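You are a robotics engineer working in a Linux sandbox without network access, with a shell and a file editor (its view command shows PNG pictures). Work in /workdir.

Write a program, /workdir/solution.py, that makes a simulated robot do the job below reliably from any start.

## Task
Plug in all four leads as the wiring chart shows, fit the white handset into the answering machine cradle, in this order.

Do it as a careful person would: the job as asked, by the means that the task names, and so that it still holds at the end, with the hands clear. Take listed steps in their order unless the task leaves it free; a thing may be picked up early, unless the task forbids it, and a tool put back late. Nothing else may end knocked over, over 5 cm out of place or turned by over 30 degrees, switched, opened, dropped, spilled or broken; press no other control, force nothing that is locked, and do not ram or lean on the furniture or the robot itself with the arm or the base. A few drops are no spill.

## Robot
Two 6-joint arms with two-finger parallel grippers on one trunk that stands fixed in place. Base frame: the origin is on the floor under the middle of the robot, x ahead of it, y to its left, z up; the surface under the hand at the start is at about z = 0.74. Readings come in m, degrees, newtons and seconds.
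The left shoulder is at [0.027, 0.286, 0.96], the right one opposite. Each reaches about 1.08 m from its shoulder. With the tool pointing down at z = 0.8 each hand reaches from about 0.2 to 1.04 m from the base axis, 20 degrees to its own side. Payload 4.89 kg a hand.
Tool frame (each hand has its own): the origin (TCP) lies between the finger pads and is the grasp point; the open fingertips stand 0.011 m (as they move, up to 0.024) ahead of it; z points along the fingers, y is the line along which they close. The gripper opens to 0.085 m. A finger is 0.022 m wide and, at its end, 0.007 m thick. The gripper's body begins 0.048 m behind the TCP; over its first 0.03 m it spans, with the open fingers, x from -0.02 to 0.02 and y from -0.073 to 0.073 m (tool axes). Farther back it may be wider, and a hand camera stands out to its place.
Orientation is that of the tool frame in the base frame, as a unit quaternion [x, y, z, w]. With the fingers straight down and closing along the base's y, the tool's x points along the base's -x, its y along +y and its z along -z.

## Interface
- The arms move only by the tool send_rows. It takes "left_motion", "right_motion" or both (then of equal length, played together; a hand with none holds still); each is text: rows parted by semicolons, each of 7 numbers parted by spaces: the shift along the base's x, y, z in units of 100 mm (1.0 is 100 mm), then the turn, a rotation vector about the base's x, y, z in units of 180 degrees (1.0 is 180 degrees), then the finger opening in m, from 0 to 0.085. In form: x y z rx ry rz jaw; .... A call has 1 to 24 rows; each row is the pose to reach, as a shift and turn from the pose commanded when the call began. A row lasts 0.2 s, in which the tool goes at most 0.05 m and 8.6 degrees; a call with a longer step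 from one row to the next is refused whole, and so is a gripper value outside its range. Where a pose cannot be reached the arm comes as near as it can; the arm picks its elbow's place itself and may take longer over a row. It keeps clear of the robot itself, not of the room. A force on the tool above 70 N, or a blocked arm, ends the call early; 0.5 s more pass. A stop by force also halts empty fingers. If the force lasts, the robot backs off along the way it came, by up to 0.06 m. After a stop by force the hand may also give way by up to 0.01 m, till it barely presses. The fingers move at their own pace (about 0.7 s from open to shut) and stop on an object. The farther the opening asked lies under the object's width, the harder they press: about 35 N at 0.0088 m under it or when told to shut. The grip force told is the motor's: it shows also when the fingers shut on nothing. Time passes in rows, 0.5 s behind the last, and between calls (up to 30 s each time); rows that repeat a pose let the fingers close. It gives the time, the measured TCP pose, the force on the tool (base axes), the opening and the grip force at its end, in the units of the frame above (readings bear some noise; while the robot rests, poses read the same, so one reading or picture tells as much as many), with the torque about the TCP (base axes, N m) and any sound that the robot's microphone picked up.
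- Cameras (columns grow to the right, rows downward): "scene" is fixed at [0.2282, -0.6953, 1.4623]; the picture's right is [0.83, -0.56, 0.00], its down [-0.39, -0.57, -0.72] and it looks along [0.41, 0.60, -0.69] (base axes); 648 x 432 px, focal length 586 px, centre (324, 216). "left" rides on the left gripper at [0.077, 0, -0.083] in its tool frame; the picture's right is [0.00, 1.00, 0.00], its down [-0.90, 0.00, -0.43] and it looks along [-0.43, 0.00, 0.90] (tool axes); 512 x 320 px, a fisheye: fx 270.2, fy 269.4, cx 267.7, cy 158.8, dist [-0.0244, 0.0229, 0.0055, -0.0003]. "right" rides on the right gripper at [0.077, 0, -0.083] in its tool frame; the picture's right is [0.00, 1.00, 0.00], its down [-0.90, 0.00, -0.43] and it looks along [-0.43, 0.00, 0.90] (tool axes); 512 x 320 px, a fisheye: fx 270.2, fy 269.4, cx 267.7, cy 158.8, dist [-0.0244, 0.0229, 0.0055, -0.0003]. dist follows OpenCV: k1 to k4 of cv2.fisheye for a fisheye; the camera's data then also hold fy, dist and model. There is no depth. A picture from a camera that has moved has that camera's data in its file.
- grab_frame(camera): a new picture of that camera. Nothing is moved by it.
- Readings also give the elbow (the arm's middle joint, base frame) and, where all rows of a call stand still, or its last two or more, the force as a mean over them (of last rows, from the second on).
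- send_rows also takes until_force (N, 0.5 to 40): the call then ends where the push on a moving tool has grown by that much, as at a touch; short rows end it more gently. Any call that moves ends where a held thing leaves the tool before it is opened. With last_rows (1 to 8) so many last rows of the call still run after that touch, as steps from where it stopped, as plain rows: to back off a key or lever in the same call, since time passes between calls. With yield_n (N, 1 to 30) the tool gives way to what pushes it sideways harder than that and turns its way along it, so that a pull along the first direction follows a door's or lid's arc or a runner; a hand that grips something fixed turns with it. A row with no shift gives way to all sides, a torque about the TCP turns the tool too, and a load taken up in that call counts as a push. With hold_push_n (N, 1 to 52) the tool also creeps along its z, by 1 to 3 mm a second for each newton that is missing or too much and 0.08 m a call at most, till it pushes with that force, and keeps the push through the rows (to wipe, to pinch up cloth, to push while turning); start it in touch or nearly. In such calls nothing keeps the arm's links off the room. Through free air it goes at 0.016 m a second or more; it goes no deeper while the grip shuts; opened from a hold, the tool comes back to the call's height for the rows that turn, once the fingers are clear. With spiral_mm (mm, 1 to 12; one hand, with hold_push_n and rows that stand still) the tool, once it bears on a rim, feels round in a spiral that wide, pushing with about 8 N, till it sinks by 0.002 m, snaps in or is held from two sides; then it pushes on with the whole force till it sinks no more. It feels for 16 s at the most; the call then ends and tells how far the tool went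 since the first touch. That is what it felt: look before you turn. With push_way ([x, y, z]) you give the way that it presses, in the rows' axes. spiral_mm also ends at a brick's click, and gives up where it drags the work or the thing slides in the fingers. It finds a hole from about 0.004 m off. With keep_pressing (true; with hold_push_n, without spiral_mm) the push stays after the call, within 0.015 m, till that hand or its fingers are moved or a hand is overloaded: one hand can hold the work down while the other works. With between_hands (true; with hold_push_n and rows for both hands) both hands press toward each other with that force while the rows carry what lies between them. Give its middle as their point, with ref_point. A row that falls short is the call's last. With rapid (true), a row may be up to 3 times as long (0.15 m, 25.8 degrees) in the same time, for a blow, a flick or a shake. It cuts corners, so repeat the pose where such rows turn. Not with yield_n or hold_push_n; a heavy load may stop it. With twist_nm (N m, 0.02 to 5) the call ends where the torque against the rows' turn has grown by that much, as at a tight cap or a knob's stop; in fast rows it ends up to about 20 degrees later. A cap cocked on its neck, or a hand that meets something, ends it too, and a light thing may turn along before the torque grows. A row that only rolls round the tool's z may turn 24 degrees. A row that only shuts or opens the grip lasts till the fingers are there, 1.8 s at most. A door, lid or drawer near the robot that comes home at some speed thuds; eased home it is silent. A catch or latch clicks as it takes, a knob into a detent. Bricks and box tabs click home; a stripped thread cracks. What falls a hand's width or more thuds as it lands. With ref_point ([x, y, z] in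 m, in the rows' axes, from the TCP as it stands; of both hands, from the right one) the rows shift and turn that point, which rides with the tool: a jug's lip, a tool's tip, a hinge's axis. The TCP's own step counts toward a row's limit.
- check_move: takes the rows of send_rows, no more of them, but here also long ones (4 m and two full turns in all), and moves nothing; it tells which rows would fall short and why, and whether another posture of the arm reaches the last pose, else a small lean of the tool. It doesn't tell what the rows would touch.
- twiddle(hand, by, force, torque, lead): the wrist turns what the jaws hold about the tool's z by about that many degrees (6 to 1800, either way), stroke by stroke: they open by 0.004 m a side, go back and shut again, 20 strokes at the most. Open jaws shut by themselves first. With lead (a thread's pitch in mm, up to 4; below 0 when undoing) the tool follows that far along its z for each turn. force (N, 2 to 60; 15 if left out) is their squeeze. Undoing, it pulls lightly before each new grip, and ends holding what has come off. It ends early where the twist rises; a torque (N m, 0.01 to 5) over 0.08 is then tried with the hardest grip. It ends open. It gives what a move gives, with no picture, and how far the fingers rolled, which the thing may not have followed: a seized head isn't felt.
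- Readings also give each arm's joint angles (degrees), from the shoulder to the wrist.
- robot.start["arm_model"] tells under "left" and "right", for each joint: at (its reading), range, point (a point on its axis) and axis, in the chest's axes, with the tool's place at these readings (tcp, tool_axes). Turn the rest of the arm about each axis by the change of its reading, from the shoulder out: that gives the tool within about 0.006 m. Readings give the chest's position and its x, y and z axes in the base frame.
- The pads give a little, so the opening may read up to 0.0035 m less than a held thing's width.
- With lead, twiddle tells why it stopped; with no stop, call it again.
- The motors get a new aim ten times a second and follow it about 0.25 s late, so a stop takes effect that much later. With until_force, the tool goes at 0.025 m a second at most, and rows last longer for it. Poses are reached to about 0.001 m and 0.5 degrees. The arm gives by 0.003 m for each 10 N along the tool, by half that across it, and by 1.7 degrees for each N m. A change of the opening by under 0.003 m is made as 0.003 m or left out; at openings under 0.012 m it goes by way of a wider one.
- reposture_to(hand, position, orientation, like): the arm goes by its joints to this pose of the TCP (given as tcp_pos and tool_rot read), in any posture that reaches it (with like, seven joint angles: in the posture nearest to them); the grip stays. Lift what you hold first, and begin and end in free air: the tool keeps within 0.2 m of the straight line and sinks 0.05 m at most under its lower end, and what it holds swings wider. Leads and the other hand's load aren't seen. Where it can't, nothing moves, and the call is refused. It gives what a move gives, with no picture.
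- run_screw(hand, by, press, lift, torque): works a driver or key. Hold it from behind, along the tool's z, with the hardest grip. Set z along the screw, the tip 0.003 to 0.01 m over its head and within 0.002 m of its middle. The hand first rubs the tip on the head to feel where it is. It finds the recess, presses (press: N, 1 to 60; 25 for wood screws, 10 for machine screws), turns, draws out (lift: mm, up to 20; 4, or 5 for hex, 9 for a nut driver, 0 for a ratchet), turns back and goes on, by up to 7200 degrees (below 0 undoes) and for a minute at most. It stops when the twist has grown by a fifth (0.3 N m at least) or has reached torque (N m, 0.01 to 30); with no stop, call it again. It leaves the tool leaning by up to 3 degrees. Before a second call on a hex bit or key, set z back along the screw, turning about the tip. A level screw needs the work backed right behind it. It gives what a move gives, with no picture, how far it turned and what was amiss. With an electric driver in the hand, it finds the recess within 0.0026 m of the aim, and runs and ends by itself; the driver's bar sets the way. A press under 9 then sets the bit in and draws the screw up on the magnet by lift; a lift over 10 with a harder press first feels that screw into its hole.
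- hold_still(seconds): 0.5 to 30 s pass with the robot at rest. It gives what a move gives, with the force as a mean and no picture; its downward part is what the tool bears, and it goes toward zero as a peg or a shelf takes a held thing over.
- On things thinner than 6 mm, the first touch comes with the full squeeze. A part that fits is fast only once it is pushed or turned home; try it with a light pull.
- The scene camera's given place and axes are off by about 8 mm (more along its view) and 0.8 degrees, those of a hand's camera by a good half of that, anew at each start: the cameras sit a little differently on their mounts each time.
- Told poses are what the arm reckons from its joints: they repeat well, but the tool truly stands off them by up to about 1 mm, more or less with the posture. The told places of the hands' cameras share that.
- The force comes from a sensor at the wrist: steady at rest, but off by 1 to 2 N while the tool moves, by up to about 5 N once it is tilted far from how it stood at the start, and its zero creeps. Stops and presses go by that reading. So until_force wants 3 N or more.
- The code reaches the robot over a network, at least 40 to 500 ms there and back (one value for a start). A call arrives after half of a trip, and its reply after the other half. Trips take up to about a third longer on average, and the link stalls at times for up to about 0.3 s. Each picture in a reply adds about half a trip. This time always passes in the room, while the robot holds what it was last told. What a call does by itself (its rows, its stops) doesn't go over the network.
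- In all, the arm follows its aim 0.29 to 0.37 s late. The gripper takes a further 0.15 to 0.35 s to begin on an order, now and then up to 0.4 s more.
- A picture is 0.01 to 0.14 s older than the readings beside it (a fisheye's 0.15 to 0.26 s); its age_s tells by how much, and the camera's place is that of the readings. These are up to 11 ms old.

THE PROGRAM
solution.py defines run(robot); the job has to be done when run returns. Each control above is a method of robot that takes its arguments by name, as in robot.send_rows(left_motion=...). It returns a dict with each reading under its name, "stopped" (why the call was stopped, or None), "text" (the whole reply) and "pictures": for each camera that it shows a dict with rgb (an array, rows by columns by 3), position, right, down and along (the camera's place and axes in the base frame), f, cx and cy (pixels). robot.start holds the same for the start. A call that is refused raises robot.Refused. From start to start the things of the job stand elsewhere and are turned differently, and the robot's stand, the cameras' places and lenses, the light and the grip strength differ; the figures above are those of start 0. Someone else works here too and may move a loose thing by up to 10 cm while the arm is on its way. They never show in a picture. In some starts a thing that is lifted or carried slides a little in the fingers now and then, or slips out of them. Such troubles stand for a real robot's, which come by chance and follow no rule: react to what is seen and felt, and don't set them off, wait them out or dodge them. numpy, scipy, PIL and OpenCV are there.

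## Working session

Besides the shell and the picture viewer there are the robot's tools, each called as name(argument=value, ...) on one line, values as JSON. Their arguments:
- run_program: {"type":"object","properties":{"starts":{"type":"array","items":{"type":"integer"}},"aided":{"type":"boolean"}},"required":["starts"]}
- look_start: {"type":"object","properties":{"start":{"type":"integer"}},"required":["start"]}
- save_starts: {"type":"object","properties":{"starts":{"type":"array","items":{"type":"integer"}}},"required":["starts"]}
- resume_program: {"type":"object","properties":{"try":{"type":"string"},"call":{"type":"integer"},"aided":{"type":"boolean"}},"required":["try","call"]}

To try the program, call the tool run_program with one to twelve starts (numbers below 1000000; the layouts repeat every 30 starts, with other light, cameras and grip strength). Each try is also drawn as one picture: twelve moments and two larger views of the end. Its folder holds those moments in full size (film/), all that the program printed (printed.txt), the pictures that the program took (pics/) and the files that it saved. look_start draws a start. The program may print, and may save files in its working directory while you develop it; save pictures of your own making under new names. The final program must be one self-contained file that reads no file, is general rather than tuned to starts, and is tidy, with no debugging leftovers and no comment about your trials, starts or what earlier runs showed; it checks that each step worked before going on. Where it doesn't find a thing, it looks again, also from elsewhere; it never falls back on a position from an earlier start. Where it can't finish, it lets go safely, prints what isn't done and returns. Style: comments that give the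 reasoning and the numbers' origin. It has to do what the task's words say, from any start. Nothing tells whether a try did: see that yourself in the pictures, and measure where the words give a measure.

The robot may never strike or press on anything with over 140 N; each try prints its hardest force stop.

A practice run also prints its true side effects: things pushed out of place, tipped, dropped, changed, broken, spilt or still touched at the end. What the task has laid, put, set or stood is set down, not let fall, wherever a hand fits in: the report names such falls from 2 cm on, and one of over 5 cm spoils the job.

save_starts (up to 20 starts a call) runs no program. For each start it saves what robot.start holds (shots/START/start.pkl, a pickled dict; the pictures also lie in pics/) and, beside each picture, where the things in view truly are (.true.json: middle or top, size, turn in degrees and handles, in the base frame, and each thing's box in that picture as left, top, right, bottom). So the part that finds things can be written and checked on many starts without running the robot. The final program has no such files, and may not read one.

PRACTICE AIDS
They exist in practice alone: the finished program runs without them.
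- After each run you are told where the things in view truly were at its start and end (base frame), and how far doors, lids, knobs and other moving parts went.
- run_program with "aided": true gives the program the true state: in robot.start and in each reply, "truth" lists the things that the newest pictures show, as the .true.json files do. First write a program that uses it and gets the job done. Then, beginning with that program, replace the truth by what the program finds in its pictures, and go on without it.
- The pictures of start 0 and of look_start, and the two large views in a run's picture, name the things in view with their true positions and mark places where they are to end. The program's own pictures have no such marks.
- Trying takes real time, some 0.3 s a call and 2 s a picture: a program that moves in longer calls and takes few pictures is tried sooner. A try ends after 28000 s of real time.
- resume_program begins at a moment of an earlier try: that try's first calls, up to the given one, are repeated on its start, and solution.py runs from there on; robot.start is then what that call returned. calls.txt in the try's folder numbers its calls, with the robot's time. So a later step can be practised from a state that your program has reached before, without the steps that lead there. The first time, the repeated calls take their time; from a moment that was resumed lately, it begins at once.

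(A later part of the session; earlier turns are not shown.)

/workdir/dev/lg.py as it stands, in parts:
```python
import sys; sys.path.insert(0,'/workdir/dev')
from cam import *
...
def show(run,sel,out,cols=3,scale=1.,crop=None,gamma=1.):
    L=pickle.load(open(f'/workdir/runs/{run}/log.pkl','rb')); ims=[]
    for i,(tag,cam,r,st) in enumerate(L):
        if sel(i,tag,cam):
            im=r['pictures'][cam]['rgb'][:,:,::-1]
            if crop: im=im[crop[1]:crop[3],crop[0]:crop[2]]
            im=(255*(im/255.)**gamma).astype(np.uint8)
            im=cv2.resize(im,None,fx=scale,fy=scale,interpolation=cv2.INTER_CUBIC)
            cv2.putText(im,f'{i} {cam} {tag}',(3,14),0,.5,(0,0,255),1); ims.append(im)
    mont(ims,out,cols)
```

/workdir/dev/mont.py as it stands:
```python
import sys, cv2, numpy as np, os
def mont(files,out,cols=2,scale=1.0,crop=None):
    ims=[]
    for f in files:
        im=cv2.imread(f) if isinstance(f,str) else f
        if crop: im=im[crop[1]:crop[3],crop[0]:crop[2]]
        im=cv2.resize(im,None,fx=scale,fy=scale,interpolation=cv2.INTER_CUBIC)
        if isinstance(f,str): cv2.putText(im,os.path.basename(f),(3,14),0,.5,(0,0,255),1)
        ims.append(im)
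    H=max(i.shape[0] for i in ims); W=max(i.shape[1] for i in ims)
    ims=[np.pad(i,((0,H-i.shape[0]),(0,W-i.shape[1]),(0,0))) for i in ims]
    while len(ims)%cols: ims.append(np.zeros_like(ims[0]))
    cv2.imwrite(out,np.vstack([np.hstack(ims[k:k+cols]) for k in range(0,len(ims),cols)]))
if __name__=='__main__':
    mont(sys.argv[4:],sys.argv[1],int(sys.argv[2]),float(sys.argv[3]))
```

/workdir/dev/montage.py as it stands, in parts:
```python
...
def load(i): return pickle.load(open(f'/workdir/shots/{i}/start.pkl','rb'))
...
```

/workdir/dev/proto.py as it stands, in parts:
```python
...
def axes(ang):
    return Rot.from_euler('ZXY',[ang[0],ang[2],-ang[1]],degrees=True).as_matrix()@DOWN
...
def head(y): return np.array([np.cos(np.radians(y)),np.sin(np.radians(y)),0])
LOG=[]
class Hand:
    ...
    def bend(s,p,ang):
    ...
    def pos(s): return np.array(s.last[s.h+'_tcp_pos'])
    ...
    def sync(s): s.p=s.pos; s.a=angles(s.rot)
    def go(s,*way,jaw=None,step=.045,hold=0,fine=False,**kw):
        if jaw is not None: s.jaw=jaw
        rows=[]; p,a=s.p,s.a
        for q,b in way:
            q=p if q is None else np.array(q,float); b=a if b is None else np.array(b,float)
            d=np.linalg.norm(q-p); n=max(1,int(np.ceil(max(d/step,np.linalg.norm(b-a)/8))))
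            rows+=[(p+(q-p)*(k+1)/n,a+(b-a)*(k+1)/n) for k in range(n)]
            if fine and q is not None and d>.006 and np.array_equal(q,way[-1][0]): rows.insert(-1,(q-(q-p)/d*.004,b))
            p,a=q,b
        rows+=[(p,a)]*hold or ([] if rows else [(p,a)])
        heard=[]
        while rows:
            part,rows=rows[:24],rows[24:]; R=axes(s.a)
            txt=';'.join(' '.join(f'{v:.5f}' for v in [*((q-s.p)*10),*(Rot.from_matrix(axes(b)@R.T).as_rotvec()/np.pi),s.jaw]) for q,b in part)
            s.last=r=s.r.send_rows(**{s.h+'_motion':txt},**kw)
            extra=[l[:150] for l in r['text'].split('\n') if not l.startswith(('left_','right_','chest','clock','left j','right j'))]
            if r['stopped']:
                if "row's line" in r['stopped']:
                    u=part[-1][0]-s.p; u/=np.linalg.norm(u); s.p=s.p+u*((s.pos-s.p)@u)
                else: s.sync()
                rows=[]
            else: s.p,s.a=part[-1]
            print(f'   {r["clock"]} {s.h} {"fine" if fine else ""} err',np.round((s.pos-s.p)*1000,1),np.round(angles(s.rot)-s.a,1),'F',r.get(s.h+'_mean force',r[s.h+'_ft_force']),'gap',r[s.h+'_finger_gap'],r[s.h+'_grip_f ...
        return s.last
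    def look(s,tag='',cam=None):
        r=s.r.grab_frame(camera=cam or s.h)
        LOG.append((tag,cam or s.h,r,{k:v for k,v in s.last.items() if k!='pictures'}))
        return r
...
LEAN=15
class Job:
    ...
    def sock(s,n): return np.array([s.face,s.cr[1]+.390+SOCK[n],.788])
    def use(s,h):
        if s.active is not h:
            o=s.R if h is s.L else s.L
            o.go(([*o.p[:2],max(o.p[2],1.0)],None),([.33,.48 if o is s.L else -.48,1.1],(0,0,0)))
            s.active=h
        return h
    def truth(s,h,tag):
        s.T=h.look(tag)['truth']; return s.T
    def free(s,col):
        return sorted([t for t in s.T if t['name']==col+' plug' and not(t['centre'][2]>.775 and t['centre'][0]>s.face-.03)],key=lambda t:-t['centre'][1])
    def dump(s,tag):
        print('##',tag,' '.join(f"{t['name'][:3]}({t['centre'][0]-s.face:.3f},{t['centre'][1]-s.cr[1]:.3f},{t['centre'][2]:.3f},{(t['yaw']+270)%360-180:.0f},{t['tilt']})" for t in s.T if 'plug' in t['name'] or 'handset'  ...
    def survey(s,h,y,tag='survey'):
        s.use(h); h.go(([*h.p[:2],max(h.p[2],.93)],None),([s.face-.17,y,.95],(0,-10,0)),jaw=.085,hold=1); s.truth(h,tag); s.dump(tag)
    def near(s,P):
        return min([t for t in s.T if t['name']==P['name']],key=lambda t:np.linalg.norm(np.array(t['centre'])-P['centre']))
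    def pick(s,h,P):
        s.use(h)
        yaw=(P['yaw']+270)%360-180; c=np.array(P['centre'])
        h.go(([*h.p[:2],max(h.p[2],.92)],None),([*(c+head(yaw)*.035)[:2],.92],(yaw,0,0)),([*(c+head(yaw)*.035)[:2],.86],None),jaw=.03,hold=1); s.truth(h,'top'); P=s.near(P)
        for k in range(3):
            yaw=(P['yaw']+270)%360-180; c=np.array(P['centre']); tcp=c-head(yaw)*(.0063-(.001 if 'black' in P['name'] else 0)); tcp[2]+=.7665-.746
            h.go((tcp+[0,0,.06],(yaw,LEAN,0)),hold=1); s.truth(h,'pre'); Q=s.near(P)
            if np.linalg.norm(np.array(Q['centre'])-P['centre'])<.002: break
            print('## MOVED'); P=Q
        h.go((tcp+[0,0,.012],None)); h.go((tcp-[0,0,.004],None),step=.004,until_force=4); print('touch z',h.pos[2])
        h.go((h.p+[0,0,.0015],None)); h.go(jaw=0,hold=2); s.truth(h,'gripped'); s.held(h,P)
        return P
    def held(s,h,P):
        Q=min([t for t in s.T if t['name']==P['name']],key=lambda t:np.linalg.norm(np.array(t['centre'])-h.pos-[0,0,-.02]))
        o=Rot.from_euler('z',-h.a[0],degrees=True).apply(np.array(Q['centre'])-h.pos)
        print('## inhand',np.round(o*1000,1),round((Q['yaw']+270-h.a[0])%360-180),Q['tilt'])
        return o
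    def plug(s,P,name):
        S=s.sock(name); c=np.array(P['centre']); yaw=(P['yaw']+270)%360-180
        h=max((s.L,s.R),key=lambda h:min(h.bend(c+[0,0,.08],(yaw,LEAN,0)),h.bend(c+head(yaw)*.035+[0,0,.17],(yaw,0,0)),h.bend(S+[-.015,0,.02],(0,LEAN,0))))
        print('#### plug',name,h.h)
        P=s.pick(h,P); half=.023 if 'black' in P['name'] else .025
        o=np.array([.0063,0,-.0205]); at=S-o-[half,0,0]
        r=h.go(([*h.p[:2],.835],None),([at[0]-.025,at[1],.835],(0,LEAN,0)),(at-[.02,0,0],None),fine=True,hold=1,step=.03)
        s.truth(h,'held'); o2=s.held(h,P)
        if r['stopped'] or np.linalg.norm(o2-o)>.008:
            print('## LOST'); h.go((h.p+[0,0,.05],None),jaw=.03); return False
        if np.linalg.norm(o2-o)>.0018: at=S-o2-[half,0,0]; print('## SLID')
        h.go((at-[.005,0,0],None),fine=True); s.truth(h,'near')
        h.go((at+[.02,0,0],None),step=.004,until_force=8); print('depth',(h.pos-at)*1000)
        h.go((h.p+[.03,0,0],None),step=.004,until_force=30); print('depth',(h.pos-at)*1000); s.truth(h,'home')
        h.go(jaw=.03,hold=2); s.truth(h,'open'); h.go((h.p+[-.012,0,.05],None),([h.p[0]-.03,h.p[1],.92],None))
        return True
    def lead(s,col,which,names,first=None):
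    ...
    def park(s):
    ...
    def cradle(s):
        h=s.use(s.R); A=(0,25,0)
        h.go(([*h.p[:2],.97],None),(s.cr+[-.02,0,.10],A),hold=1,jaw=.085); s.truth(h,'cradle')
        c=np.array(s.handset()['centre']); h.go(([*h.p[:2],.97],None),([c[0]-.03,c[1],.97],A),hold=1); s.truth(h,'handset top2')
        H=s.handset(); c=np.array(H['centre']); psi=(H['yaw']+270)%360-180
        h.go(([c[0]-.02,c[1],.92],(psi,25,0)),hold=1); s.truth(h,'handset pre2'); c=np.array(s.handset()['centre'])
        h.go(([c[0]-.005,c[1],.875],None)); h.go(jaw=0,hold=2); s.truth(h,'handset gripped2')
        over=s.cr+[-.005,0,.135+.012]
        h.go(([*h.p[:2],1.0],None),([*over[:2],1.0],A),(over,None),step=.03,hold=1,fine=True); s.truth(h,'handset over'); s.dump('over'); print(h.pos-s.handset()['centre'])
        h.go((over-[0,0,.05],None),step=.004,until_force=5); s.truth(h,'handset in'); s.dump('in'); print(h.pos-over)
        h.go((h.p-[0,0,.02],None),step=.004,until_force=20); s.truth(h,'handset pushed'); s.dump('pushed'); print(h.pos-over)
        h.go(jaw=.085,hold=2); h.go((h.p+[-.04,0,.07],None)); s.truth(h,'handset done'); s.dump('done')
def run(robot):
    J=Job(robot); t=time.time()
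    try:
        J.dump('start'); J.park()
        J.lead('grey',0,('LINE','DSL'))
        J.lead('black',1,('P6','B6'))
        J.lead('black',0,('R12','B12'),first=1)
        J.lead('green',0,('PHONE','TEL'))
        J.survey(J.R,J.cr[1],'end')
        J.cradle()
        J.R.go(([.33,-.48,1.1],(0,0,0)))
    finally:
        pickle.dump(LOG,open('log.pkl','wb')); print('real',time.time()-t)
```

```bash
cd /workdir; for d in runs/006_*; do echo $d; grep '^## survey\|^####\|inhand\|LOST\|^## start\|left the\|slip' $d/printed.txt | sed 's/whi(.*//; s/,0.746//g; s/,90)/)/g; s/[a-z]*([-0-9.]*,[-0-9.]*,0.78[78][-0-9,]*)/*/g' | cut -c1-260 | awk '/inhand/{printf "%s ", $0; next} /####/{printf "%s ", $0; next} {print ""; print}' | grep -v '^$'; done
```

```text
runs/006_start14
## start gre(-0.067,0.420,-11) gre(-0.081,0.349,-11) gre(-0.138,0.118,2) gre(-0.135,0.046,2) bla(-0.117,0.260,8) bla(-0.107,0.189,8) bla(-0.095,-0.073,-11) bla(-0.109,-0.144,-11) 
## survey gre(-0.067,0.420,-11) gre(-0.081,0.349,-11) gre(-0.138,0.118,2) gre(-0.135,0.046,2) bla(-0.117,0.260,8) bla(-0.107,0.189,8) bla(-0.095,-0.073,-11) bla(-0.109,-0.144,-11) 
#### plug DSL left ## inhand [  6.    0.  -20.7] 0 90 ## inhand [  5.9   0.  -20.6] 0 90 
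## survey gre(-0.062,0.415,34) * gre(-0.138,0.118,2) gre(-0.135,0.046,2) bla(-0.117,0.260,8) bla(-0.107,0.189,8) bla(-0.095,-0.073,-11) bla(-0.109,-0.144,-11) 
#### plug LINE left ## inhand [  5.9  -0.  -20.9] -1 90 ## inhand [  6.2   0.  -20.8] 0 90 
## survey * * gre(-0.138,0.118,2) gre(-0.135,0.046,2) bla(-0.117,0.260,8) bla(-0.107,0.189,8) bla(-0.095,-0.073,-11) bla(-0.109,-0.144,-11) 
#### plug B6 right ## inhand [  4.9   0.2 -20.5] 0 90 ## inhand [  5.   -0.2 -20.6] 0 90 
## survey * * gre(-0.138,0.118,2) gre(-0.135,0.046,2) bla(-0.117,0.260,8) bla(-0.107,0.189,8) bla(-0.090,-0.076,40) * 
#### plug P6 right ## inhand [  4.4  -0.2 -21.3] 0 90 ## inhand [  3.9  -0.1 -20.3] 0 90 
## survey * * gre(-0.138,0.118,2) gre(-0.135,0.046,2) bla(-0.117,0.260,8) bla(-0.107,0.189,8) * * 
#### plug B12 left ## inhand [  4.6   0.1 -20.9] 0 90 ## inhand [  4.5  -0.2 -20.6] 0 90 
## survey * * gre(-0.137,0.116,9) gre(-0.135,0.046,2) bla(-0.169,0.128,0.749,100,83) * * * 
#### plug R12 left ## inhand [  5.8  -0.  -33. ] -4 89 
   182.3 left fine err [0. 0. 0.] [0. 0. 0.] F [-0.1, -0.6, -0.2] gap 0.0 24.7 ['stopped in row 3 (left hand): the held thing left the tool; the commanded pose is now the measured one']
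## inhand [ -5.1   3.4 -87.1] 0 84 
## LOST
## survey * * gre(-0.135,0.099,0) gre(-0.135,0.046,2) bla(-0.167,0.117,0.748,96,83) * * * 
#### plug R12 left ## inhand [  2.4   0.5 -17.8] 3 83 ## inhand [  2.3  -0.7 -18. ] 3 83 
## survey * * gre(-0.134,0.098,-2) gre(-0.135,0.046,2) bla(-0.032,0.049,0.747,23,89) * * * 
#### plug PHONE left ## inhand [  7.1   0.1 -20.9] 0 90 ## inhand [  6.9  -0.1 -21.1] 0 90 
## survey * * * gre(-0.124,0.045,-54) bla(-0.032,0.049,0.747,23,89) * * * 
#### plug TEL left ## inhand [  5.6   0.  -20.9] 0 90 ## inhand [  4.7   0.2 -21.1] 0 90 
runs/006_start24
## start gre(-0.092,0.432,-30) gre(-0.128,0.369,-30) gre(-0.088,0.013,-20) gre(-0.113,-0.055,-20) bla(-0.120,0.217,-32) bla(-0.157,0.155,-32) bla(-0.123,-0.139,23) bla(-0.094,-0.205,23) 
## survey gre(-0.092,0.432,-30) gre(-0.128,0.369,-30) gre(-0.088,0.013,-20) gre(-0.113,-0.055,-20) bla(-0.120,0.217,-32) bla(-0.157,0.155,-32) bla(-0.123,-0.139,23) bla(-0.094,-0.205,23) 
#### plug DSL left ## inhand [  6.7   0.3 -20.7] 0 90 ## inhand [  5.9  -0.3 -20.8] 0 90 
## survey gre(-0.083,0.428,43) * gre(-0.088,0.013,-20) gre(-0.113,-0.055,-20) bla(-0.120,0.217,-32) bla(-0.157,0.155,-32) bla(-0.123,-0.139,23) bla(-0.094,-0.205,23) 
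#### plug LINE left ## inhand [  6.    0.1 -20.5] 0 90 ## inhand [  5.8   0.1 -20.4] 0 90 
## survey * * gre(-0.088,0.013,-20) gre(-0.113,-0.055,-20) bla(-0.120,0.217,-32) bla(-0.157,0.155,-32) bla(-0.123,-0.139,23) bla(-0.094,-0.205,23) 
#### plug P6 right ## inhand [  5.4   0.5 -21. ] 0 90 ## inhand [  4.4   0.8 -20.7] 0 90 
## survey * * gre(-0.088,0.013,-20) gre(-0.113,-0.055,-20) bla(-0.120,0.217,-32) bla(-0.157,0.155,-32) * bla(-0.088,-0.205,-41) 
#### plug B6 right ## inhand [  5.6  -0.2 -20.6] 1 90 ## inhand [  5.5   0.1 -20.8] 0 90 
## survey * * gre(-0.088,0.013,-20) gre(-0.113,-0.055,-20) bla(-0.120,0.217,-32) bla(-0.157,0.155,-32) * * 
#### plug B12 right ## inhand [  5.9  -0.1 -20.7] 0 90 ## inhand [  5.1   0.2 -20.3] 0 90 
## survey * * gre(-0.088,0.013,-19) gre(-0.113,-0.055,-20) bla(-0.122,0.045,0.747,61,86) * * * 
#### plug R12 left ## inhand [  6.    0.  -19.8] 0 86 ## inhand [  5.9   0.2 -19.3] 0 86 
## survey * * gre(-0.088,0.013,-19) gre(-0.113,-0.055,-20) * * * * 
#### plug PHONE left ## inhand [ 26.3  -6.6 -80.8] 0 90 ## inhand [ -19.4 -195.3 -125.3] -19 90 
## LOST
## survey * * gre(-0.088,0.013,-19) gre(-0.113,-0.055,-20) * * * * 
#### plug PHONE left ## inhand [  51.5  -16.3 -145.6] 0 90 ## inhand [   0.1 -212.5 -190.1] -19 90 
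## LOST
## survey * * gre(-0.088,0.013,-19) gre(-0.113,-0.055,-20) * * * * 
## survey * * gre(-0.088,0.013,-19) gre(-0.113,-0.055,-20) * * * * 
#### plug TEL right ## inhand [  6.8  -2.1 -33. ] 1 90 ## inhand [-35.9   2.8 -61.3] -17 90 
## LOST
## survey * * gre(-0.086,0.015,-17) gre(-0.113,-0.055,-20) * * * * 
#### plug TEL right ## inhand [  4.8   0.3 -21.3] 1 90 ## inhand [  4.6   0.  -22. ] 0 90 
runs/006_start26
## start gre(-0.133,0.446,14) gre(-0.116,0.376,14) gre(-0.050,0.013,-36) gre(-0.092,-0.045,-36) bla(-0.075,0.293,-16) bla(-0.094,0.224,-16) bla(-0.101,-0.113,26) bla(-0.070,-0.177,26) 
## survey gre(-0.133,0.446,14) gre(-0.116,0.376,14) gre(-0.050,0.013,-36) gre(-0.092,-0.045,-36) bla(-0.075,0.293,-16) bla(-0.094,0.224,-16) bla(-0.101,-0.113,26) bla(-0.070,-0.177,26) 
#### plug DSL left ## inhand [  6.7   0.2 -20.7] 0 90 ## inhand [  7.   -0.2 -20. ] 0 90 
## survey gre(-0.125,0.443,60) * gre(-0.050,0.013,-36) gre(-0.092,-0.045,-36) bla(-0.075,0.293,-16) bla(-0.094,0.224,-16) bla(-0.101,-0.113,26) bla(-0.070,-0.177,26) 
#### plug LINE left ## inhand [  5.8  -0.4 -20.8] 0 90 ## inhand [  6.1   0.2 -20.4] 0 90 
## survey * * gre(-0.050,0.013,-36) gre(-0.092,-0.045,-36) bla(-0.075,0.293,-16) bla(-0.094,0.224,-16) bla(-0.101,-0.113,26) bla(-0.070,-0.177,26) 
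#### plug P6 right ## inhand [  4.8  -0.7 -20.6] 0 90 ## inhand [  5.1   0.  -20.5] 0 90 
## survey * * gre(-0.050,0.013,-36) gre(-0.092,-0.045,-36) bla(-0.075,0.293,-16) bla(-0.094,0.224,-16) * bla(-0.066,-0.174,-22) 
#### plug B6 right ## inhand [  5.5  -0.  -20.3] 0 90 ## inhand [  5.1  -0.2 -20.2] 0 90 
## survey * * gre(-0.050,0.013,-36) gre(-0.092,-0.045,-36) bla(-0.075,0.293,-16) bla(-0.094,0.224,-16) * * 
#### plug B12 right ## inhand [  4.8   0.  -20.5] 0 90 ## inhand [  5.3   0.  -20.5] 0 90 
## survey * * gre(-0.050,0.013,-36) gre(-0.092,-0.045,-36) bla(-0.099,0.074,0.747,62,89) * * * 
#### plug R12 left ## inhand [  5.4  -0.1 -19.4] 0 89 ## inhand [  5.7  -0.1 -19.8] 0 89 
## survey * * gre(-0.050,0.013,-36) gre(-0.092,-0.045,-36) * * * * 
#### plug PHONE right ## inhand [  7.4  -0.1 -20.5] 0 90 ## inhand [  6.6   0.1 -19.7] 0 90 
## survey * * * gre(-0.089,-0.041,-60) * * * * 
#### plug TEL right ## inhand [  7.1  -0.1 -20.4] 0 90 ## inhand [  7.2  -1.  -20.8] -1 90 
runs/006_start6
## start gre(-0.124,0.448,-4) gre(-0.129,0.376,-4) gre(-0.105,0.072,23) gre(-0.076,0.006,23) bla(-0.094,0.257,-4) bla(-0.098,0.185,-4) bla(-0.134,-0.145,15) bla(-0.115,-0.214,15) 
## survey gre(-0.124,0.448,-4) gre(-0.129,0.376,-4) gre(-0.105,0.072,23) gre(-0.076,0.006,23) bla(-0.094,0.257,-4) bla(-0.098,0.185,-4) bla(-0.134,-0.145,15) bla(-0.115,-0.214,15) 
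#### plug DSL left ## inhand [  6.4   0.  -20.6] 0 90 ## inhand [  5.9  -0.4 -19.9] 0 90 
## survey gre(-0.115,0.445,58) * gre(-0.105,0.072,23) gre(-0.076,0.006,23) bla(-0.094,0.257,-4) bla(-0.098,0.185,-4) bla(-0.134,-0.145,15) bla(-0.115,-0.214,15) 
#### plug LINE left ## inhand [  5.6  -0.1 -20.6] 0 90 ## inhand [  5.4   0.2 -20. ] 0 90 
## survey * * gre(-0.105,0.072,23) gre(-0.076,0.006,23) bla(-0.094,0.257,-4) bla(-0.098,0.185,-4) bla(-0.134,-0.145,15) bla(-0.115,-0.214,15) 
#### plug P6 right ## inhand [  5.1   0.3 -20.5] 0 90 ## inhand [  4.7   0.  -20. ] 0 90 
## survey * * gre(-0.105,0.072,23) gre(-0.076,0.006,23) bla(-0.094,0.257,-4) bla(-0.098,0.185,-4) * bla(-0.109,-0.212,-50) 
#### plug B6 right ## inhand [  6.   -0.  -20.4] 0 90 ## inhand [  6.1  -0.2 -19.7] 0 90 
## survey * * gre(-0.105,0.072,23) gre(-0.076,0.006,23) bla(-0.094,0.257,-4) bla(-0.098,0.185,-4) * * 
#### plug B12 right ## inhand [  5.3   0.6 -20.5] 0 90 ## inhand [  5.1  -0.2 -19.6] 0 90 
## survey * * gre(-0.102,0.065,23) gre(-0.076,0.006,23) bla(-0.119,0.081,0.748,69,85) * * * 
#### plug R12 left ## inhand [  6.7   1.1 -32.3] 1 88 
   222.7 left fine err [0. 0. 0.] [0. 0. 0.] F [0.4, -1.1, -1.5] gap 0.0 27.2 ['stopped in row 3 (left hand): the held thing left the tool; the commanded pose is now the measured one']
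## inhand [  3.7   2.3 -86. ] 5 85 
## LOST
## survey * * gre(-0.101,0.064,22) gre(-0.076,0.006,23) bla(-0.119,0.081,0.748,72,85) * * * 
#### plug R12 left ## inhand [  4.8   1.3 -32.2] 0 89 
   245.2 left fine err [0. 0. 0.] [0. 0. 0.] F [0.6, -0.7, -0.8] gap 0.0 24.2 ['stopped in row 3 (left hand): the held thing left the tool; the commanded pose is now the measured one']
## inhand [  2.1   2.6 -86.2] 5 85 
## LOST
## survey * * gre(-0.101,0.064,22) gre(-0.076,0.006,23) bla(-0.121,0.081,0.748,74,85) * * * 
#### plug PHONE left ## inhand [  6.3  -0.4 -32.8] 0 90 ## inhand [ -49.4 -131.5  -61.8] 22 90 
## LOST
## survey * * gre(-0.101,0.064,22) gre(-0.076,0.006,23) bla(-0.122,0.080,0.748,74,85) * * * 
#### plug PHONE left ## inhand [  5.5   1.9 -32.2] 1 90 
   287.7 left fine err [0. 0. 0.] [0. 0. 0.] F [1.0, -1.0, -1.5] gap 0.0 26.1 ['stopped in row 2 (left hand): the held thing left the tool; the commanded pose is now the measured one']
## inhand [  5.8   1.7 -82.6] 1 90 
## LOST
## survey * * gre(-0.102,0.065,23) gre(-0.076,0.006,23) bla(-0.123,0.080,0.748,76,85) * * * 
## survey * * gre(-0.102,0.065,23) gre(-0.076,0.006,23) bla(-0.123,0.080,0.748,76,85) * * * 
#### plug TEL right ## inhand [  5.9  -0.4 -32.5] -1 90 ## inhand [-24.2  -7.  -62.1] 23 90 
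## LOST
## survey * * gre(-0.103,0.066,22) gre(-0.076,0.006,23) bla(-0.125,0.081,0.748,76,85) * * 
#### plug TEL right ## inhand [  6.1  -1.2 -32.5] 0 90 ## inhand [-23.9  -7.1 -62.2] 23 90 
## LOST
```

```bash
cd /workdir; python3 - <<'EOF'
import sys; sys.path.insert(0,'/workdir/dev')
from cam import *
from mont import mont
ims=[]
for run in ('006_start14','006_start6','006_start26','006_start24'):
    L=pickle.load(open(f'/workdir/runs/{run}/log.pkl','rb'))
    S=[(i,l) for i,l in enumerate(L) if l[0] in('survey','end')]
    for i,(tag,cam,r,st) in [S[4],S[5],S[-3] if len(S)<10 else S[6]]:
        im=r['pictures'][cam]['rgb'][::-1,::-1,::-1].copy(); cv2.putText(im,f'{run} {i}',(3,14),0,.5,(0,0,255),1); ims.append(im)
mont(ims,'view/a.png',3)
EOF
```

```text
(no output)
```

View /workdir/view/a.png

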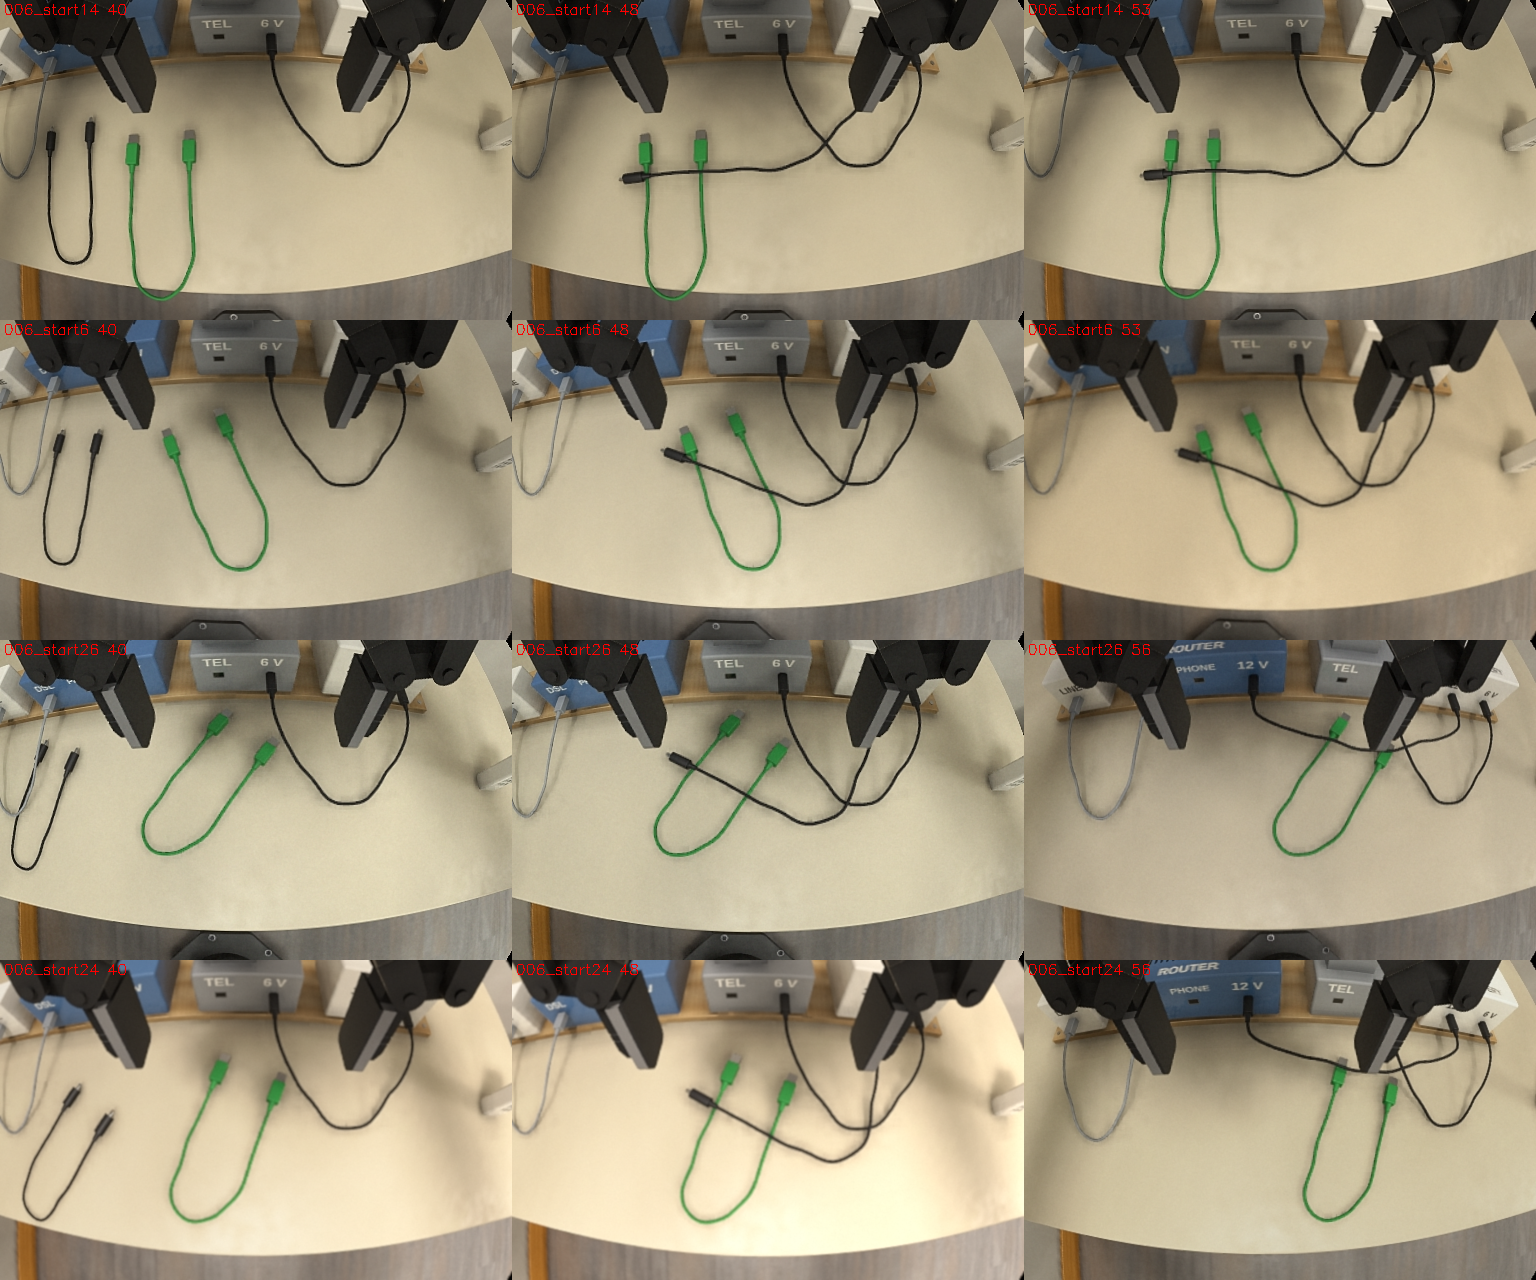

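```bash
cd /workdir; awk '/plug R12/{f=1} f' runs/006_start26/printed.txt | cut -c1-250 | head -62; echo; awk '/plug PHONE/{f=1} f' runs/006_start24/printed.txt | cut -c1-250 | head -14
```

```text
#### plug R12 left
   183.4 right  err [-0.3  0.6  0. ] [-0.1  0.1  0.2] F [-0.6, 0.2, -0.1] gap 0.0851 0.0 []
   187.4 left  err [-0.1 -0.6 -0.7] [-0.2 -0.   0. ] F [0.4, -0.1, 0.4] gap 0.03 0.0 []
   189.2 left  err [ 0.3 -0.7 -0.7] [-0.1 -0.1  0. ] F [-0.2, -0.8, 0.8] gap 0.03 0.2 []
   190.9 left  err [ 0.4 -0.8 -0.6] [-0.1 -0.1  0. ] F [-0.7, -1.0, 0.9] gap 0.03 0.1 []
   192.9 left  err [ 0.3 -1.1  0. ] [-0.1 -0.1  0. ] F [-0.1, -0.7, 1.4] gap 0.03 0.1 ["stopped in row 5 (left hand): FORCE; the commanded pose now lies on the row's line, as far along as th"]
touch z 0.7656
   194.0 left  err [-0.1 -1.  -0.7] [-0.1 -0.1  0. ] F [-0.3, -0.9, 0.6] gap 0.03 0.1 []
   195.9 left  err [-0.1 -1.  -0.7] [-0.1 -0.1  0. ] F [-0.21, -1.04, 0.6] gap 0.0129 33.9 []
## inhand [  5.4  -0.1 -19.4] 0 89
   199.8 left fine err [ 0.6 -0.9  0.3] [-0.1 -0.1  0.4] F [-0.1, -0.5, 1.5] gap 0.0129 33.8 []
## inhand [  5.7  -0.1 -19.8] 0 89
   201.4 left fine err [ 0.5 -1.  -0.3] [ 0.  -0.1  0.3] F [-0.3, -0.2, 1.2] gap 0.0129 33.5 []
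   203.4 left  err [ 0.  -0.4 -0.3] [ 0.  -0.2  0.3] F [3.4, 0.1, 0.7] gap 0.0129 33.3 ["stopped in row 4 (left hand): FORCE; the commanded pose now lies on the row's line, as far along as th"]
depth [ 3.  -0.4 -0.3]
   205.4 left  err [ 0.  -0.6 -1. ] [-0.1 -0.6  0.4] F [0.4, 0.0, 0.0] gap 0.0129 33.9 ['heard: snap', "stopped in row 7 (left hand): FORCE; the commanded pose now lies on the row's line, as far along as th"]
depth [ 9.5 -0.6 -1. ]
   207.4 left  err [-0.1 -0.6  0. ] [-0.1 -0.1  0.4] F [0.12, -0.08, 0.63] gap 0.0297 0.0 []
   209.4 left  err [ 0.  -1.  -0.3] [-0.1  0.1  0.4] F [0.0, -0.3, 0.7] gap 0.0297 0.0 []
   211.4 left  err [ 0.5 -1.1  0.3] [-0.2  0.   0.1] F [-0.1, -0.2, -0.9] gap 0.0851 0.0 []
## survey gre(-0.013,0.389,0.788,0,91) gre(-0.013,0.264,0.788,0,91) gre(-0.050,0.013,0.746,-36,90) gre(-0.092,-0.045,0.746,-36,90) bla(-0.015,0.125,0.788,0,91) bla(-0.015,-0.165,0.788,-1,91) bla(-0.015,-0.053,0.788,0,91) bla(-0.015,-0.236,0.788,0,92)
#### plug PHONE right
   215.2 left  err [-0.6 -1.3 -0.5] [-0.1  0.1 -0.1] F [0.1, -0.2, 0.2] gap 0.0851 0.0 []
   220.3 right  err [-0.4  0.3 -0.3] [-0.1 -0.   0. ] F [-0.1, 0.5, 0.2] gap 0.0305 0.1 []
   222.1 right  err [0.5 0.4 0.4] [-0.   0.   0.3] F [-0.4, 0.1, 0.5] gap 0.0305 0.2 []
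   223.7 right  err [0.1 0.7 0.1] [-0.  -0.1  0.3] F [-0.5, 0.5, 0.2] gap 0.0305 0.1 []
   225.7 right  err [0.4 0.6 0. ] [-0.  -0.1  0.3] F [-0.1, 0.4, 1.6] gap 0.0305 0.3 ["stopped in row 5 (right hand): FORCE; the commanded pose now lies on the row's line, as far along as t"]
touch z 0.7654
   226.7 right  err [ 0.2  0.7 -0.5] [-0.  -0.1  0.3] F [-0.2, 0.5, 0.2] gap 0.0305 0.1 []
   228.6 right  err [ 0.2  0.7 -0.4] [-0.  -0.1  0.3] F [-0.32, 0.57, 0.42] gap 0.0148 33.7 []
## inhand [  7.4  -0.1 -20.5] 0 90
   232.2 right fine err [-0.3  0.9  0.2] [0.1 0.1 0.1] F [-0.2, 0.3, 0.5] gap 0.0148 34.1 []
## inhand [  6.6   0.1 -19.7] 0 90
   233.8 right fine err [0.2 0.8 0. ] [0.1 0.1 0.1] F [-1.3, 0.4, -0.3] gap 0.0148 33.3 []
   235.9 right  err [ 0.   0.4 -0.4] [-0.   0.1  0. ] F [1.6, 0.4, -0.2] gap 0.0148 33.6 ["stopped in row 5 (right hand): FORCE; the commanded pose now lies on the row's line, as far along as t"]
depth [ 5.7  0.4 -0.4]
   237.9 right  err [ 0.   0.1 -0.4] [ 0.1 -0.5 -0.1] F [-2.0, -0.3, -0.8] gap 0.0148 34.2 ['heard: snap', "stopped in row 6 (right hand): FORCE; the commanded pose now lies on the row's line, as far along as t"]
depth [11.5  0.1 -0.4]
   239.8 right  err [0.1 0.3 0.4] [ 0.1  0.1 -0.1] F [-1.13, 0.47, -0.08] gap 0.03 0.0 []
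   241.8 right  err [-0.1  0.4  0.3] [ 0.1  0.1 -0.1] F [-0.7, 0.6, 0.2] gap 0.03 0.0 []
   243.9 right  err [0.4 0.9 0.5] [-0.   0.2  0. ] F [-0.6, 0.3, 0.3] gap 0.0848 0.0 []
## survey gre(-0.013,0.389,0.788,0,91) gre(-0.013,0.264,0.788,0,91) gre(-0.013,0.195,0.788,0,90) gre(-0.089,-0.041,0.746,-60,90) bla(-0.016,0.124,0.788,3,89) bla(-0.016,-0.165,0.788,-1,91) bla(-0.015,-0.053,0.788,0,91) bla(-0.015,-0.236,0.788,0,92) w
#### plug TEL right
   248.3 right  err [0.3 0.4 0. ] [-0.  -0.1  0.1] F [-1.1, 0.6, 0.5] gap 0.03 0.0 []
   250.1 right  err [0.9 1.  0.3] [0.1 0.1 0.1] F [-0.7, 0.1, 0.4] gap 0.03 0.1 []
   251.6 right  err [0.2 0.5 0.2] [ 0.1  0.1 -0. ] F [-0.5, 0.3, 1.0] gap 0.03 0.0 []
   253.7 right  err [0.6 0.6 0. ] [ 0.1  0.1 -0. ] F [-0.6, 0.4, 0.7] gap 0.03 0.1 ["stopped in row 5 (right hand): FORCE; the commanded pose now lies on the row's line, as far along as t"]
touch z 0.7654
   254.7 right  err [ 0.7  0.7 -0.5] [0.  0.1 0.1] F [-1.0, 0.6, 0.5] gap 0.03 0.0 []
   256.6 right  err [ 0.7  0.7 -0.5] [0.  0.1 0.1] F [-0.84, 0.42, 0.25] gap 0.0148 33.5 []
## inhand [  7.1  -0.1 -20.4] 0 90
   260.6 right fine err [ 1.1 -4.  -0.7] [-0.5  0.1 -0.3] F [-1.4, -12.5, -0.8] gap 0.0151 33.6 []
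## inhand [  7.2  -1.  -20.8] -1 90
   262.1 right fine err [ 0.1 -3.4 -0.4] [-0.5  0.1 -0.3] F [-3.2, -11.9, -1.1] gap 0.0151 34.3 []
   263.9 right  err [ 0.  -5.3 -0.5] [-0.4 -0.4 -0.5] F [-2.8, -6.5, 0.0] gap 0.0151 34.4 ["stopped in row 3 (right hand): FORCE; the commanded pose now lies on the row's line, as far along as t"]
depth [-1.6 -5.3 -0.5]
   265.6 right  err [ 0.  -5.8 -0.4] [-0.6 -0.9 -0.7] F [-3.2, -5.7, -0.4] gap 0.0151 34.1 ["stopped in row 5 (right hand): FORCE; the commanded pose now lies on the row's line, as far along as t"]
depth [-1.1 -5.8 -0.4]
   268.0 right  err [ 0.  -5.9 -0.4] [-0.6 -0.7 -0.7] F [-1.18, -0.53, -0.01] gap 0.03 0.0 []
   270.0 right  err [  0.3  -9.9 -22.8] [-2.1 -1.4 -0.3] F [6.7, -12.7, -42.9] gap 0.0316 5.4 []
   271.4 right  err [0. 0. 0.] [0. 0. 0.] F [9.5, 16.1, -28.1] gap 0.0731 0.0 ['stops so far: 1, the hardest at 96 N', 'stopped in row 4 (right hand): the force on the tool passed its limit at 96 N (the readings are from after the']
## end gre(-0.013,0.389,0.788,0,91) gre(-0.013,0.264,0.788,0,91) gre(-0.013,0.195,0.788,0,90) gre(-0.029,0.015,0.746,-37,90) bla(-0.016,0.122,0.789,7,86) bla(-0.016,-0.163,0.789,-7,88) bla(-0.015,-0.053,0.788,1,91) bla(-0.015,-0.235,0.788,0,92) whi(-

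#### plug PHONE left
   223.1 left  err [-17.3  12.9  62.9] [ 2.4 -1.  -0. ] F [-0.2, -0.2, 0.3] gap 0.0305 0.0 ['left hand out of reach, approached as far as the arm can: row 5 (row 5: joint 3 at its end (1 is at the should']
   225.2 left  err [-16.7  12.8  63.7] [ 2.3 -1.1 -0.9] F [0.5, -1.3, -0.8] gap 0.0305 0.0 []
   226.8 left  err [-16.8  12.8  63.4] [ 2.3 -1.1 -0.9] F [0.5, -1.1, -0.5] gap 0.0305 0.1 []
   228.7 left  err [-16.7  12.4  63.3] [ 2.3 -1.1 -0.9] F [0.4, -1.2, -0.7] gap 0.0305 0.1 []
touch z 0.8258
   229.8 left  err [-16.7  12.7  62.7] [ 2.3 -1.1 -0.9] F [0.2, -0.9, -0.8] gap 0.0305 0.0 []
   231.6 left  err [-16.7  12.7  62.8] [ 2.3 -1.1 -0.9] F [0.01, -1.04, -0.62] gap 0.0 28.8 []
## inhand [ 26.3  -6.6 -80.8] 0 90
   235.4 left fine err [-17.3  13.3  62.8] [ 2.  -1.1 -0.9] F [0.1, -1.3, -0.7] gap 0.0 28.5 []
## inhand [ -19.4 -195.3 -125.3] -19 90
## LOST
   237.7 left  err [-17.   13.1  63. ] [ 2.  -1.1 -0.9] F [0.3, -0.8, -0.9] gap 0.03 0.0 []
   240.0 left  err [-17.2  12.3  63.9] [ 2.3 -0.9  0.3] F [-0.2, 1.5, 0.4] gap 0.0852 0.1 []
```

View /workdir/runs/006_start26/film.png

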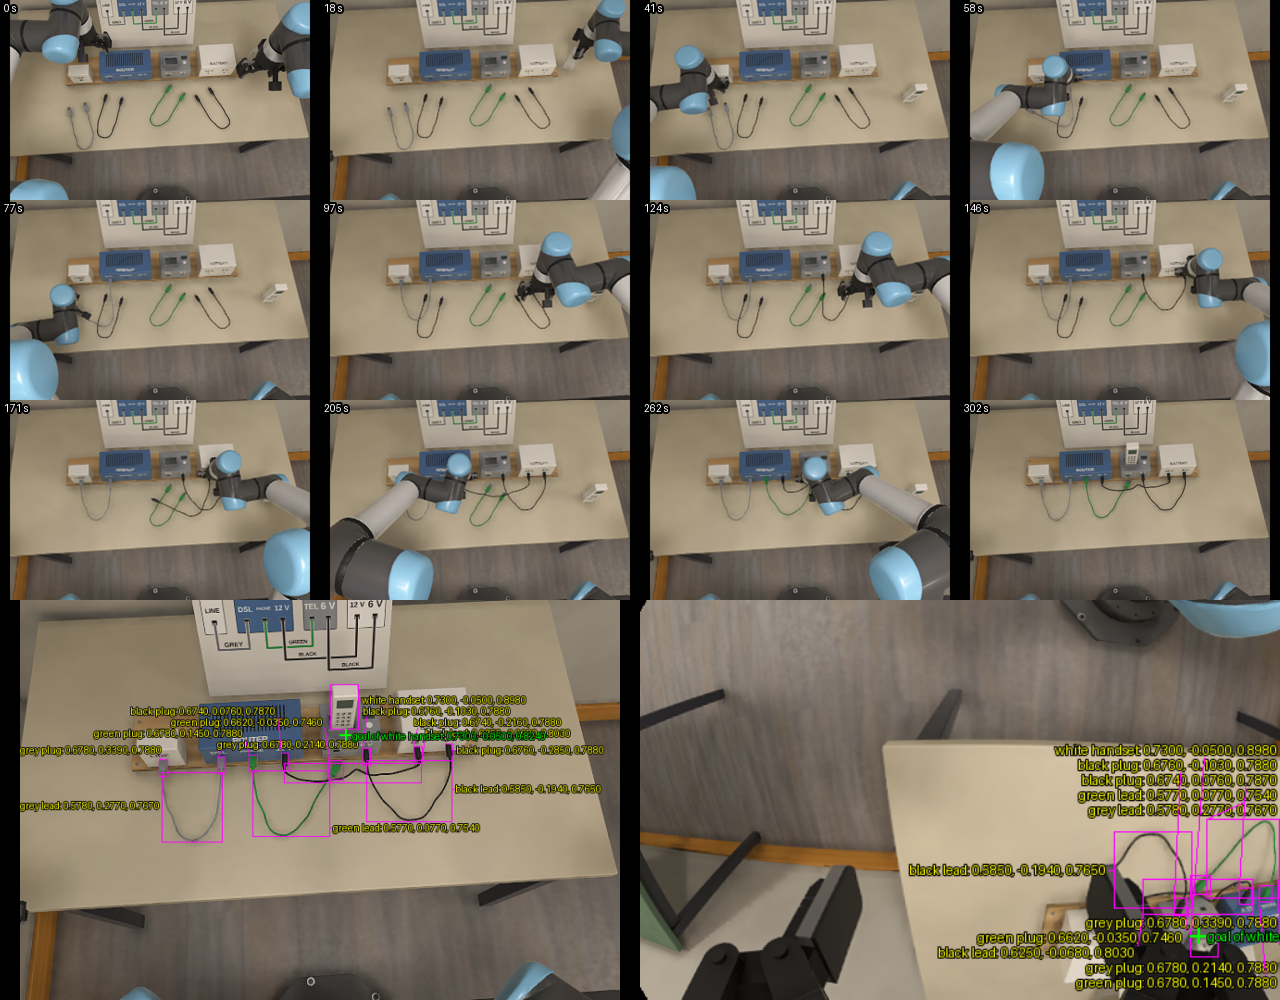

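```bash
cd /workdir; python3 - <<'EOF'
s=open('dev/proto.py').read()
s=s.replace("""            else: s.p,s.a=part[-1]
""","""            else:
                s.p,s.a=part[-1]
                if 'out of reach' in r['text'] or (np.linalg.norm(s.pos-s.p)>.004 and np.linalg.norm(r[s.h+'_ft_force'])<4): s.sync()
                elif np.linalg.norm(r[s.h+'_ft_force'])<3: s.p=s.p+.25*(s.pos-s.p)
""")
s=s.replace("""u=part[-1][0]-s.p; u/=np.linalg.norm(u); s.p=s.p+u*((s.pos-s.p)@u)""","""u=part[-1][0]-s.p; u/=np.linalg.norm(u); s.p=s.p+u*((s.pos-s.p)@u)
                    if np.linalg.norm(s.pos-s.p)>.004 or np.abs(part[-1][1]-s.a).max()>.1: s.sync()""")
a=s.index("    def pick(s,h,P):"); b=s.index("    def held(s,h,P):")
s=s[:a]+'''    def pick(s,h,P):
        s.use(h)
        yaw=(P['yaw']+270)%360-180; c=np.array(P['centre'])
        for k in range(3):
            yaw=(P['yaw']+270)%360-180; c=np.array(P['centre'])
            h.go(([*h.p[:2],max(h.p[2],.885)],None),([*(c+head(yaw)*.03)[:2],.885],(yaw,10,0)),jaw=.028,hold=1); s.truth(h,'top'); P=s.near(P)
            yaw=(P['yaw']+270)%360-180; c=np.array(P['centre']); tcp=c-head(yaw)*(.0063-(.001 if 'black' in P['name'] else 0)); tcp[2]+=.7665-.746
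            z=axes((yaw,LEAN,0))[:,2]
            h.go((tcp-z*.065,(yaw,LEAN,0)),hold=1); s.truth(h,'pre'); Q=s.near(P)
            if np.linalg.norm(np.array(Q['centre'])-P['centre'])<.002: break
            print('## MOVED'); P=Q
        h.go((tcp-z*.003,None),step=.005,until_force=4); h.go((tcp-[0,0,.004],None),step=.004,until_force=4); print('touch z',h.pos[2])
        h.go((h.p+[0,0,.0015],None)); h.go(jaw=0,hold=2); s.truth(h,'gripped'); s.held(h,P)
        return P
    def arm(s,P,goal):
        c=np.array(P['centre']); yaw=(P['yaw']+270)%360-180
        return max((s.L,s.R),key=lambda h:min(h.bend(c+[0,0,.08],(yaw,LEAN,0)),h.bend(c+head(yaw)*.03+[0,0,.14],(yaw,10,0)),h.bend(goal+[-.015,0,.05],(0,LEAN,0)))+(15 if h is s.active else 0))
    def shift(s,P,dx,dy,yaw):
        goal=np.array([s.face+dx,s.cr[1]+dy,.7665]); h=s.arm(P,goal); print('#### shift',h.h)
        s.pick(h,P)
        h.go((h.p+[0,0,.02],None),(goal+[0,0,.02],(yaw,LEAN,0)),step=.01,until_force=10); s.truth(h,'carried'); s.held(h,P)
        h.go((goal-[0,0,.004],None),step=.004,until_force=4); h.go((h.p+[0,0,.001],None)); h.go(jaw=.028,hold=2); h.go(([*h.p[:2],.885],None))
    def calib(s,h,y):
        s.use(h); sg=1 if h is s.L else -1
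        for dx,dy,z,ang in ((-.13,0,.93,(0,20,0)),(-.10,sg*.10,.89,(-sg*35,20,0)),(-.10,-sg*.02,.89,(sg*30,20,0)),(-.06,sg*.05,.835,(0,25,0)),(-.07,sg*.05,.90,(0,0,0)),(-.09,sg*.05,.88,(0,20,sg*20))):
            h.go(([s.face+dx,s.cr[1]+y+dy,z],ang),hold=2,jaw=.085); s.truth(h,'calib')
        h.go(jaw=0,hold=2); s.truth(h,'shut')
'''+s[b:]
a=s.index("    def plug(s,P,name):"); b=s.index("        s.truth(h,'held'); o2")
s=s[:a]+'''    def plug(s,P,name,via=()):
        S=s.sock(name); c=np.array(P['centre']); yaw=(P['yaw']+270)%360-180
        h=s.arm(P,S)
        print('#### plug',name,h.h)
        P=s.pick(h,P); half=.023 if 'black' in P['name'] else .025
        o=np.array([.0063,0,-.0205]); at=S-o-[half,0,0]
        r=h.go(([*h.p[:2],.80 if via else .83],None),*[([s.face+x,s.cr[1]+y,.80],(a,LEAN,0)) for x,y,a in via],([at[0]-.025,at[1],.83],(0,LEAN,0)),(at-[.02,0,0],None),hold=1,step=.02,until_force=12)
'''+s[b:]
a=s.index("def run(robot):")
s=s[:a]+'''def run(robot):
    J=Job(robot); t=time.time()
    try:
        J.dump('start'); J.park()
        J.calib(J.R,-.1); J.calib(J.L,.22)
        J.lead('grey',0,('LINE','DSL'))
        J.survey(J.L,J.cr[1]+.2); F=J.free('black')
        if F[1]['centre'][0]>J.face-.2: J.shift(F[1],-.225,max(.19,F[1]['centre'][1]-J.cr[1]),-20)
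        J.lead('green',0,('PHONE','TEL'))
        J.lead('black',1,('P6','B6'))
        J.survey(J.R,J.cr[1]+.05); F=J.free('black')
        J.plug(min(F,key=lambda t:t['centre'][0]),'B12',via=[(-.24,0.1,-45),(-.24,-.22,-45)])
        for k in range(2):
            J.survey(J.active,J.cr[1]+.05); F=J.free('black')
            if not F or J.plug(F[0],'R12'): break
        J.survey(J.R,J.cr[1],'end')
        J.cradle()
        J.R.go(([.33,-.48,1.1],(0,0,0)))
    finally:
        pickle.dump(LOG,open('log.pkl','wb')); print('real',time.time()-t)
'''
s=s.replace("over=s.cr+[-.005,0,.135+.012]","over=s.cr+[-.005,0,.135+.030]").replace("h.go((over-[0,0,.05],None),step=.004,until_force=5)","h.go((over-[0,0,.06],None),step=.004,until_force=5)")
s=s.replace("h.go((h.p+[-.012,0,.05],None),([h.p[0]-.03,h.p[1],.92],None))","h.go((h.p+[-.012,0,.05],None),step=.01,until_force=8); h.go(([h.p[0]-.02,h.p[1],.90],None))")
s=s.replace("h.go((at-[.005,0,0],None),fine=True); s.truth(h,'near')","h.go((at-[.006,0,0],None)); s.truth(h,'near')")
open('dev/proto.py','w').write(s)
EOF
cp dev/proto.py solution.py
```

```text
(no output)
```

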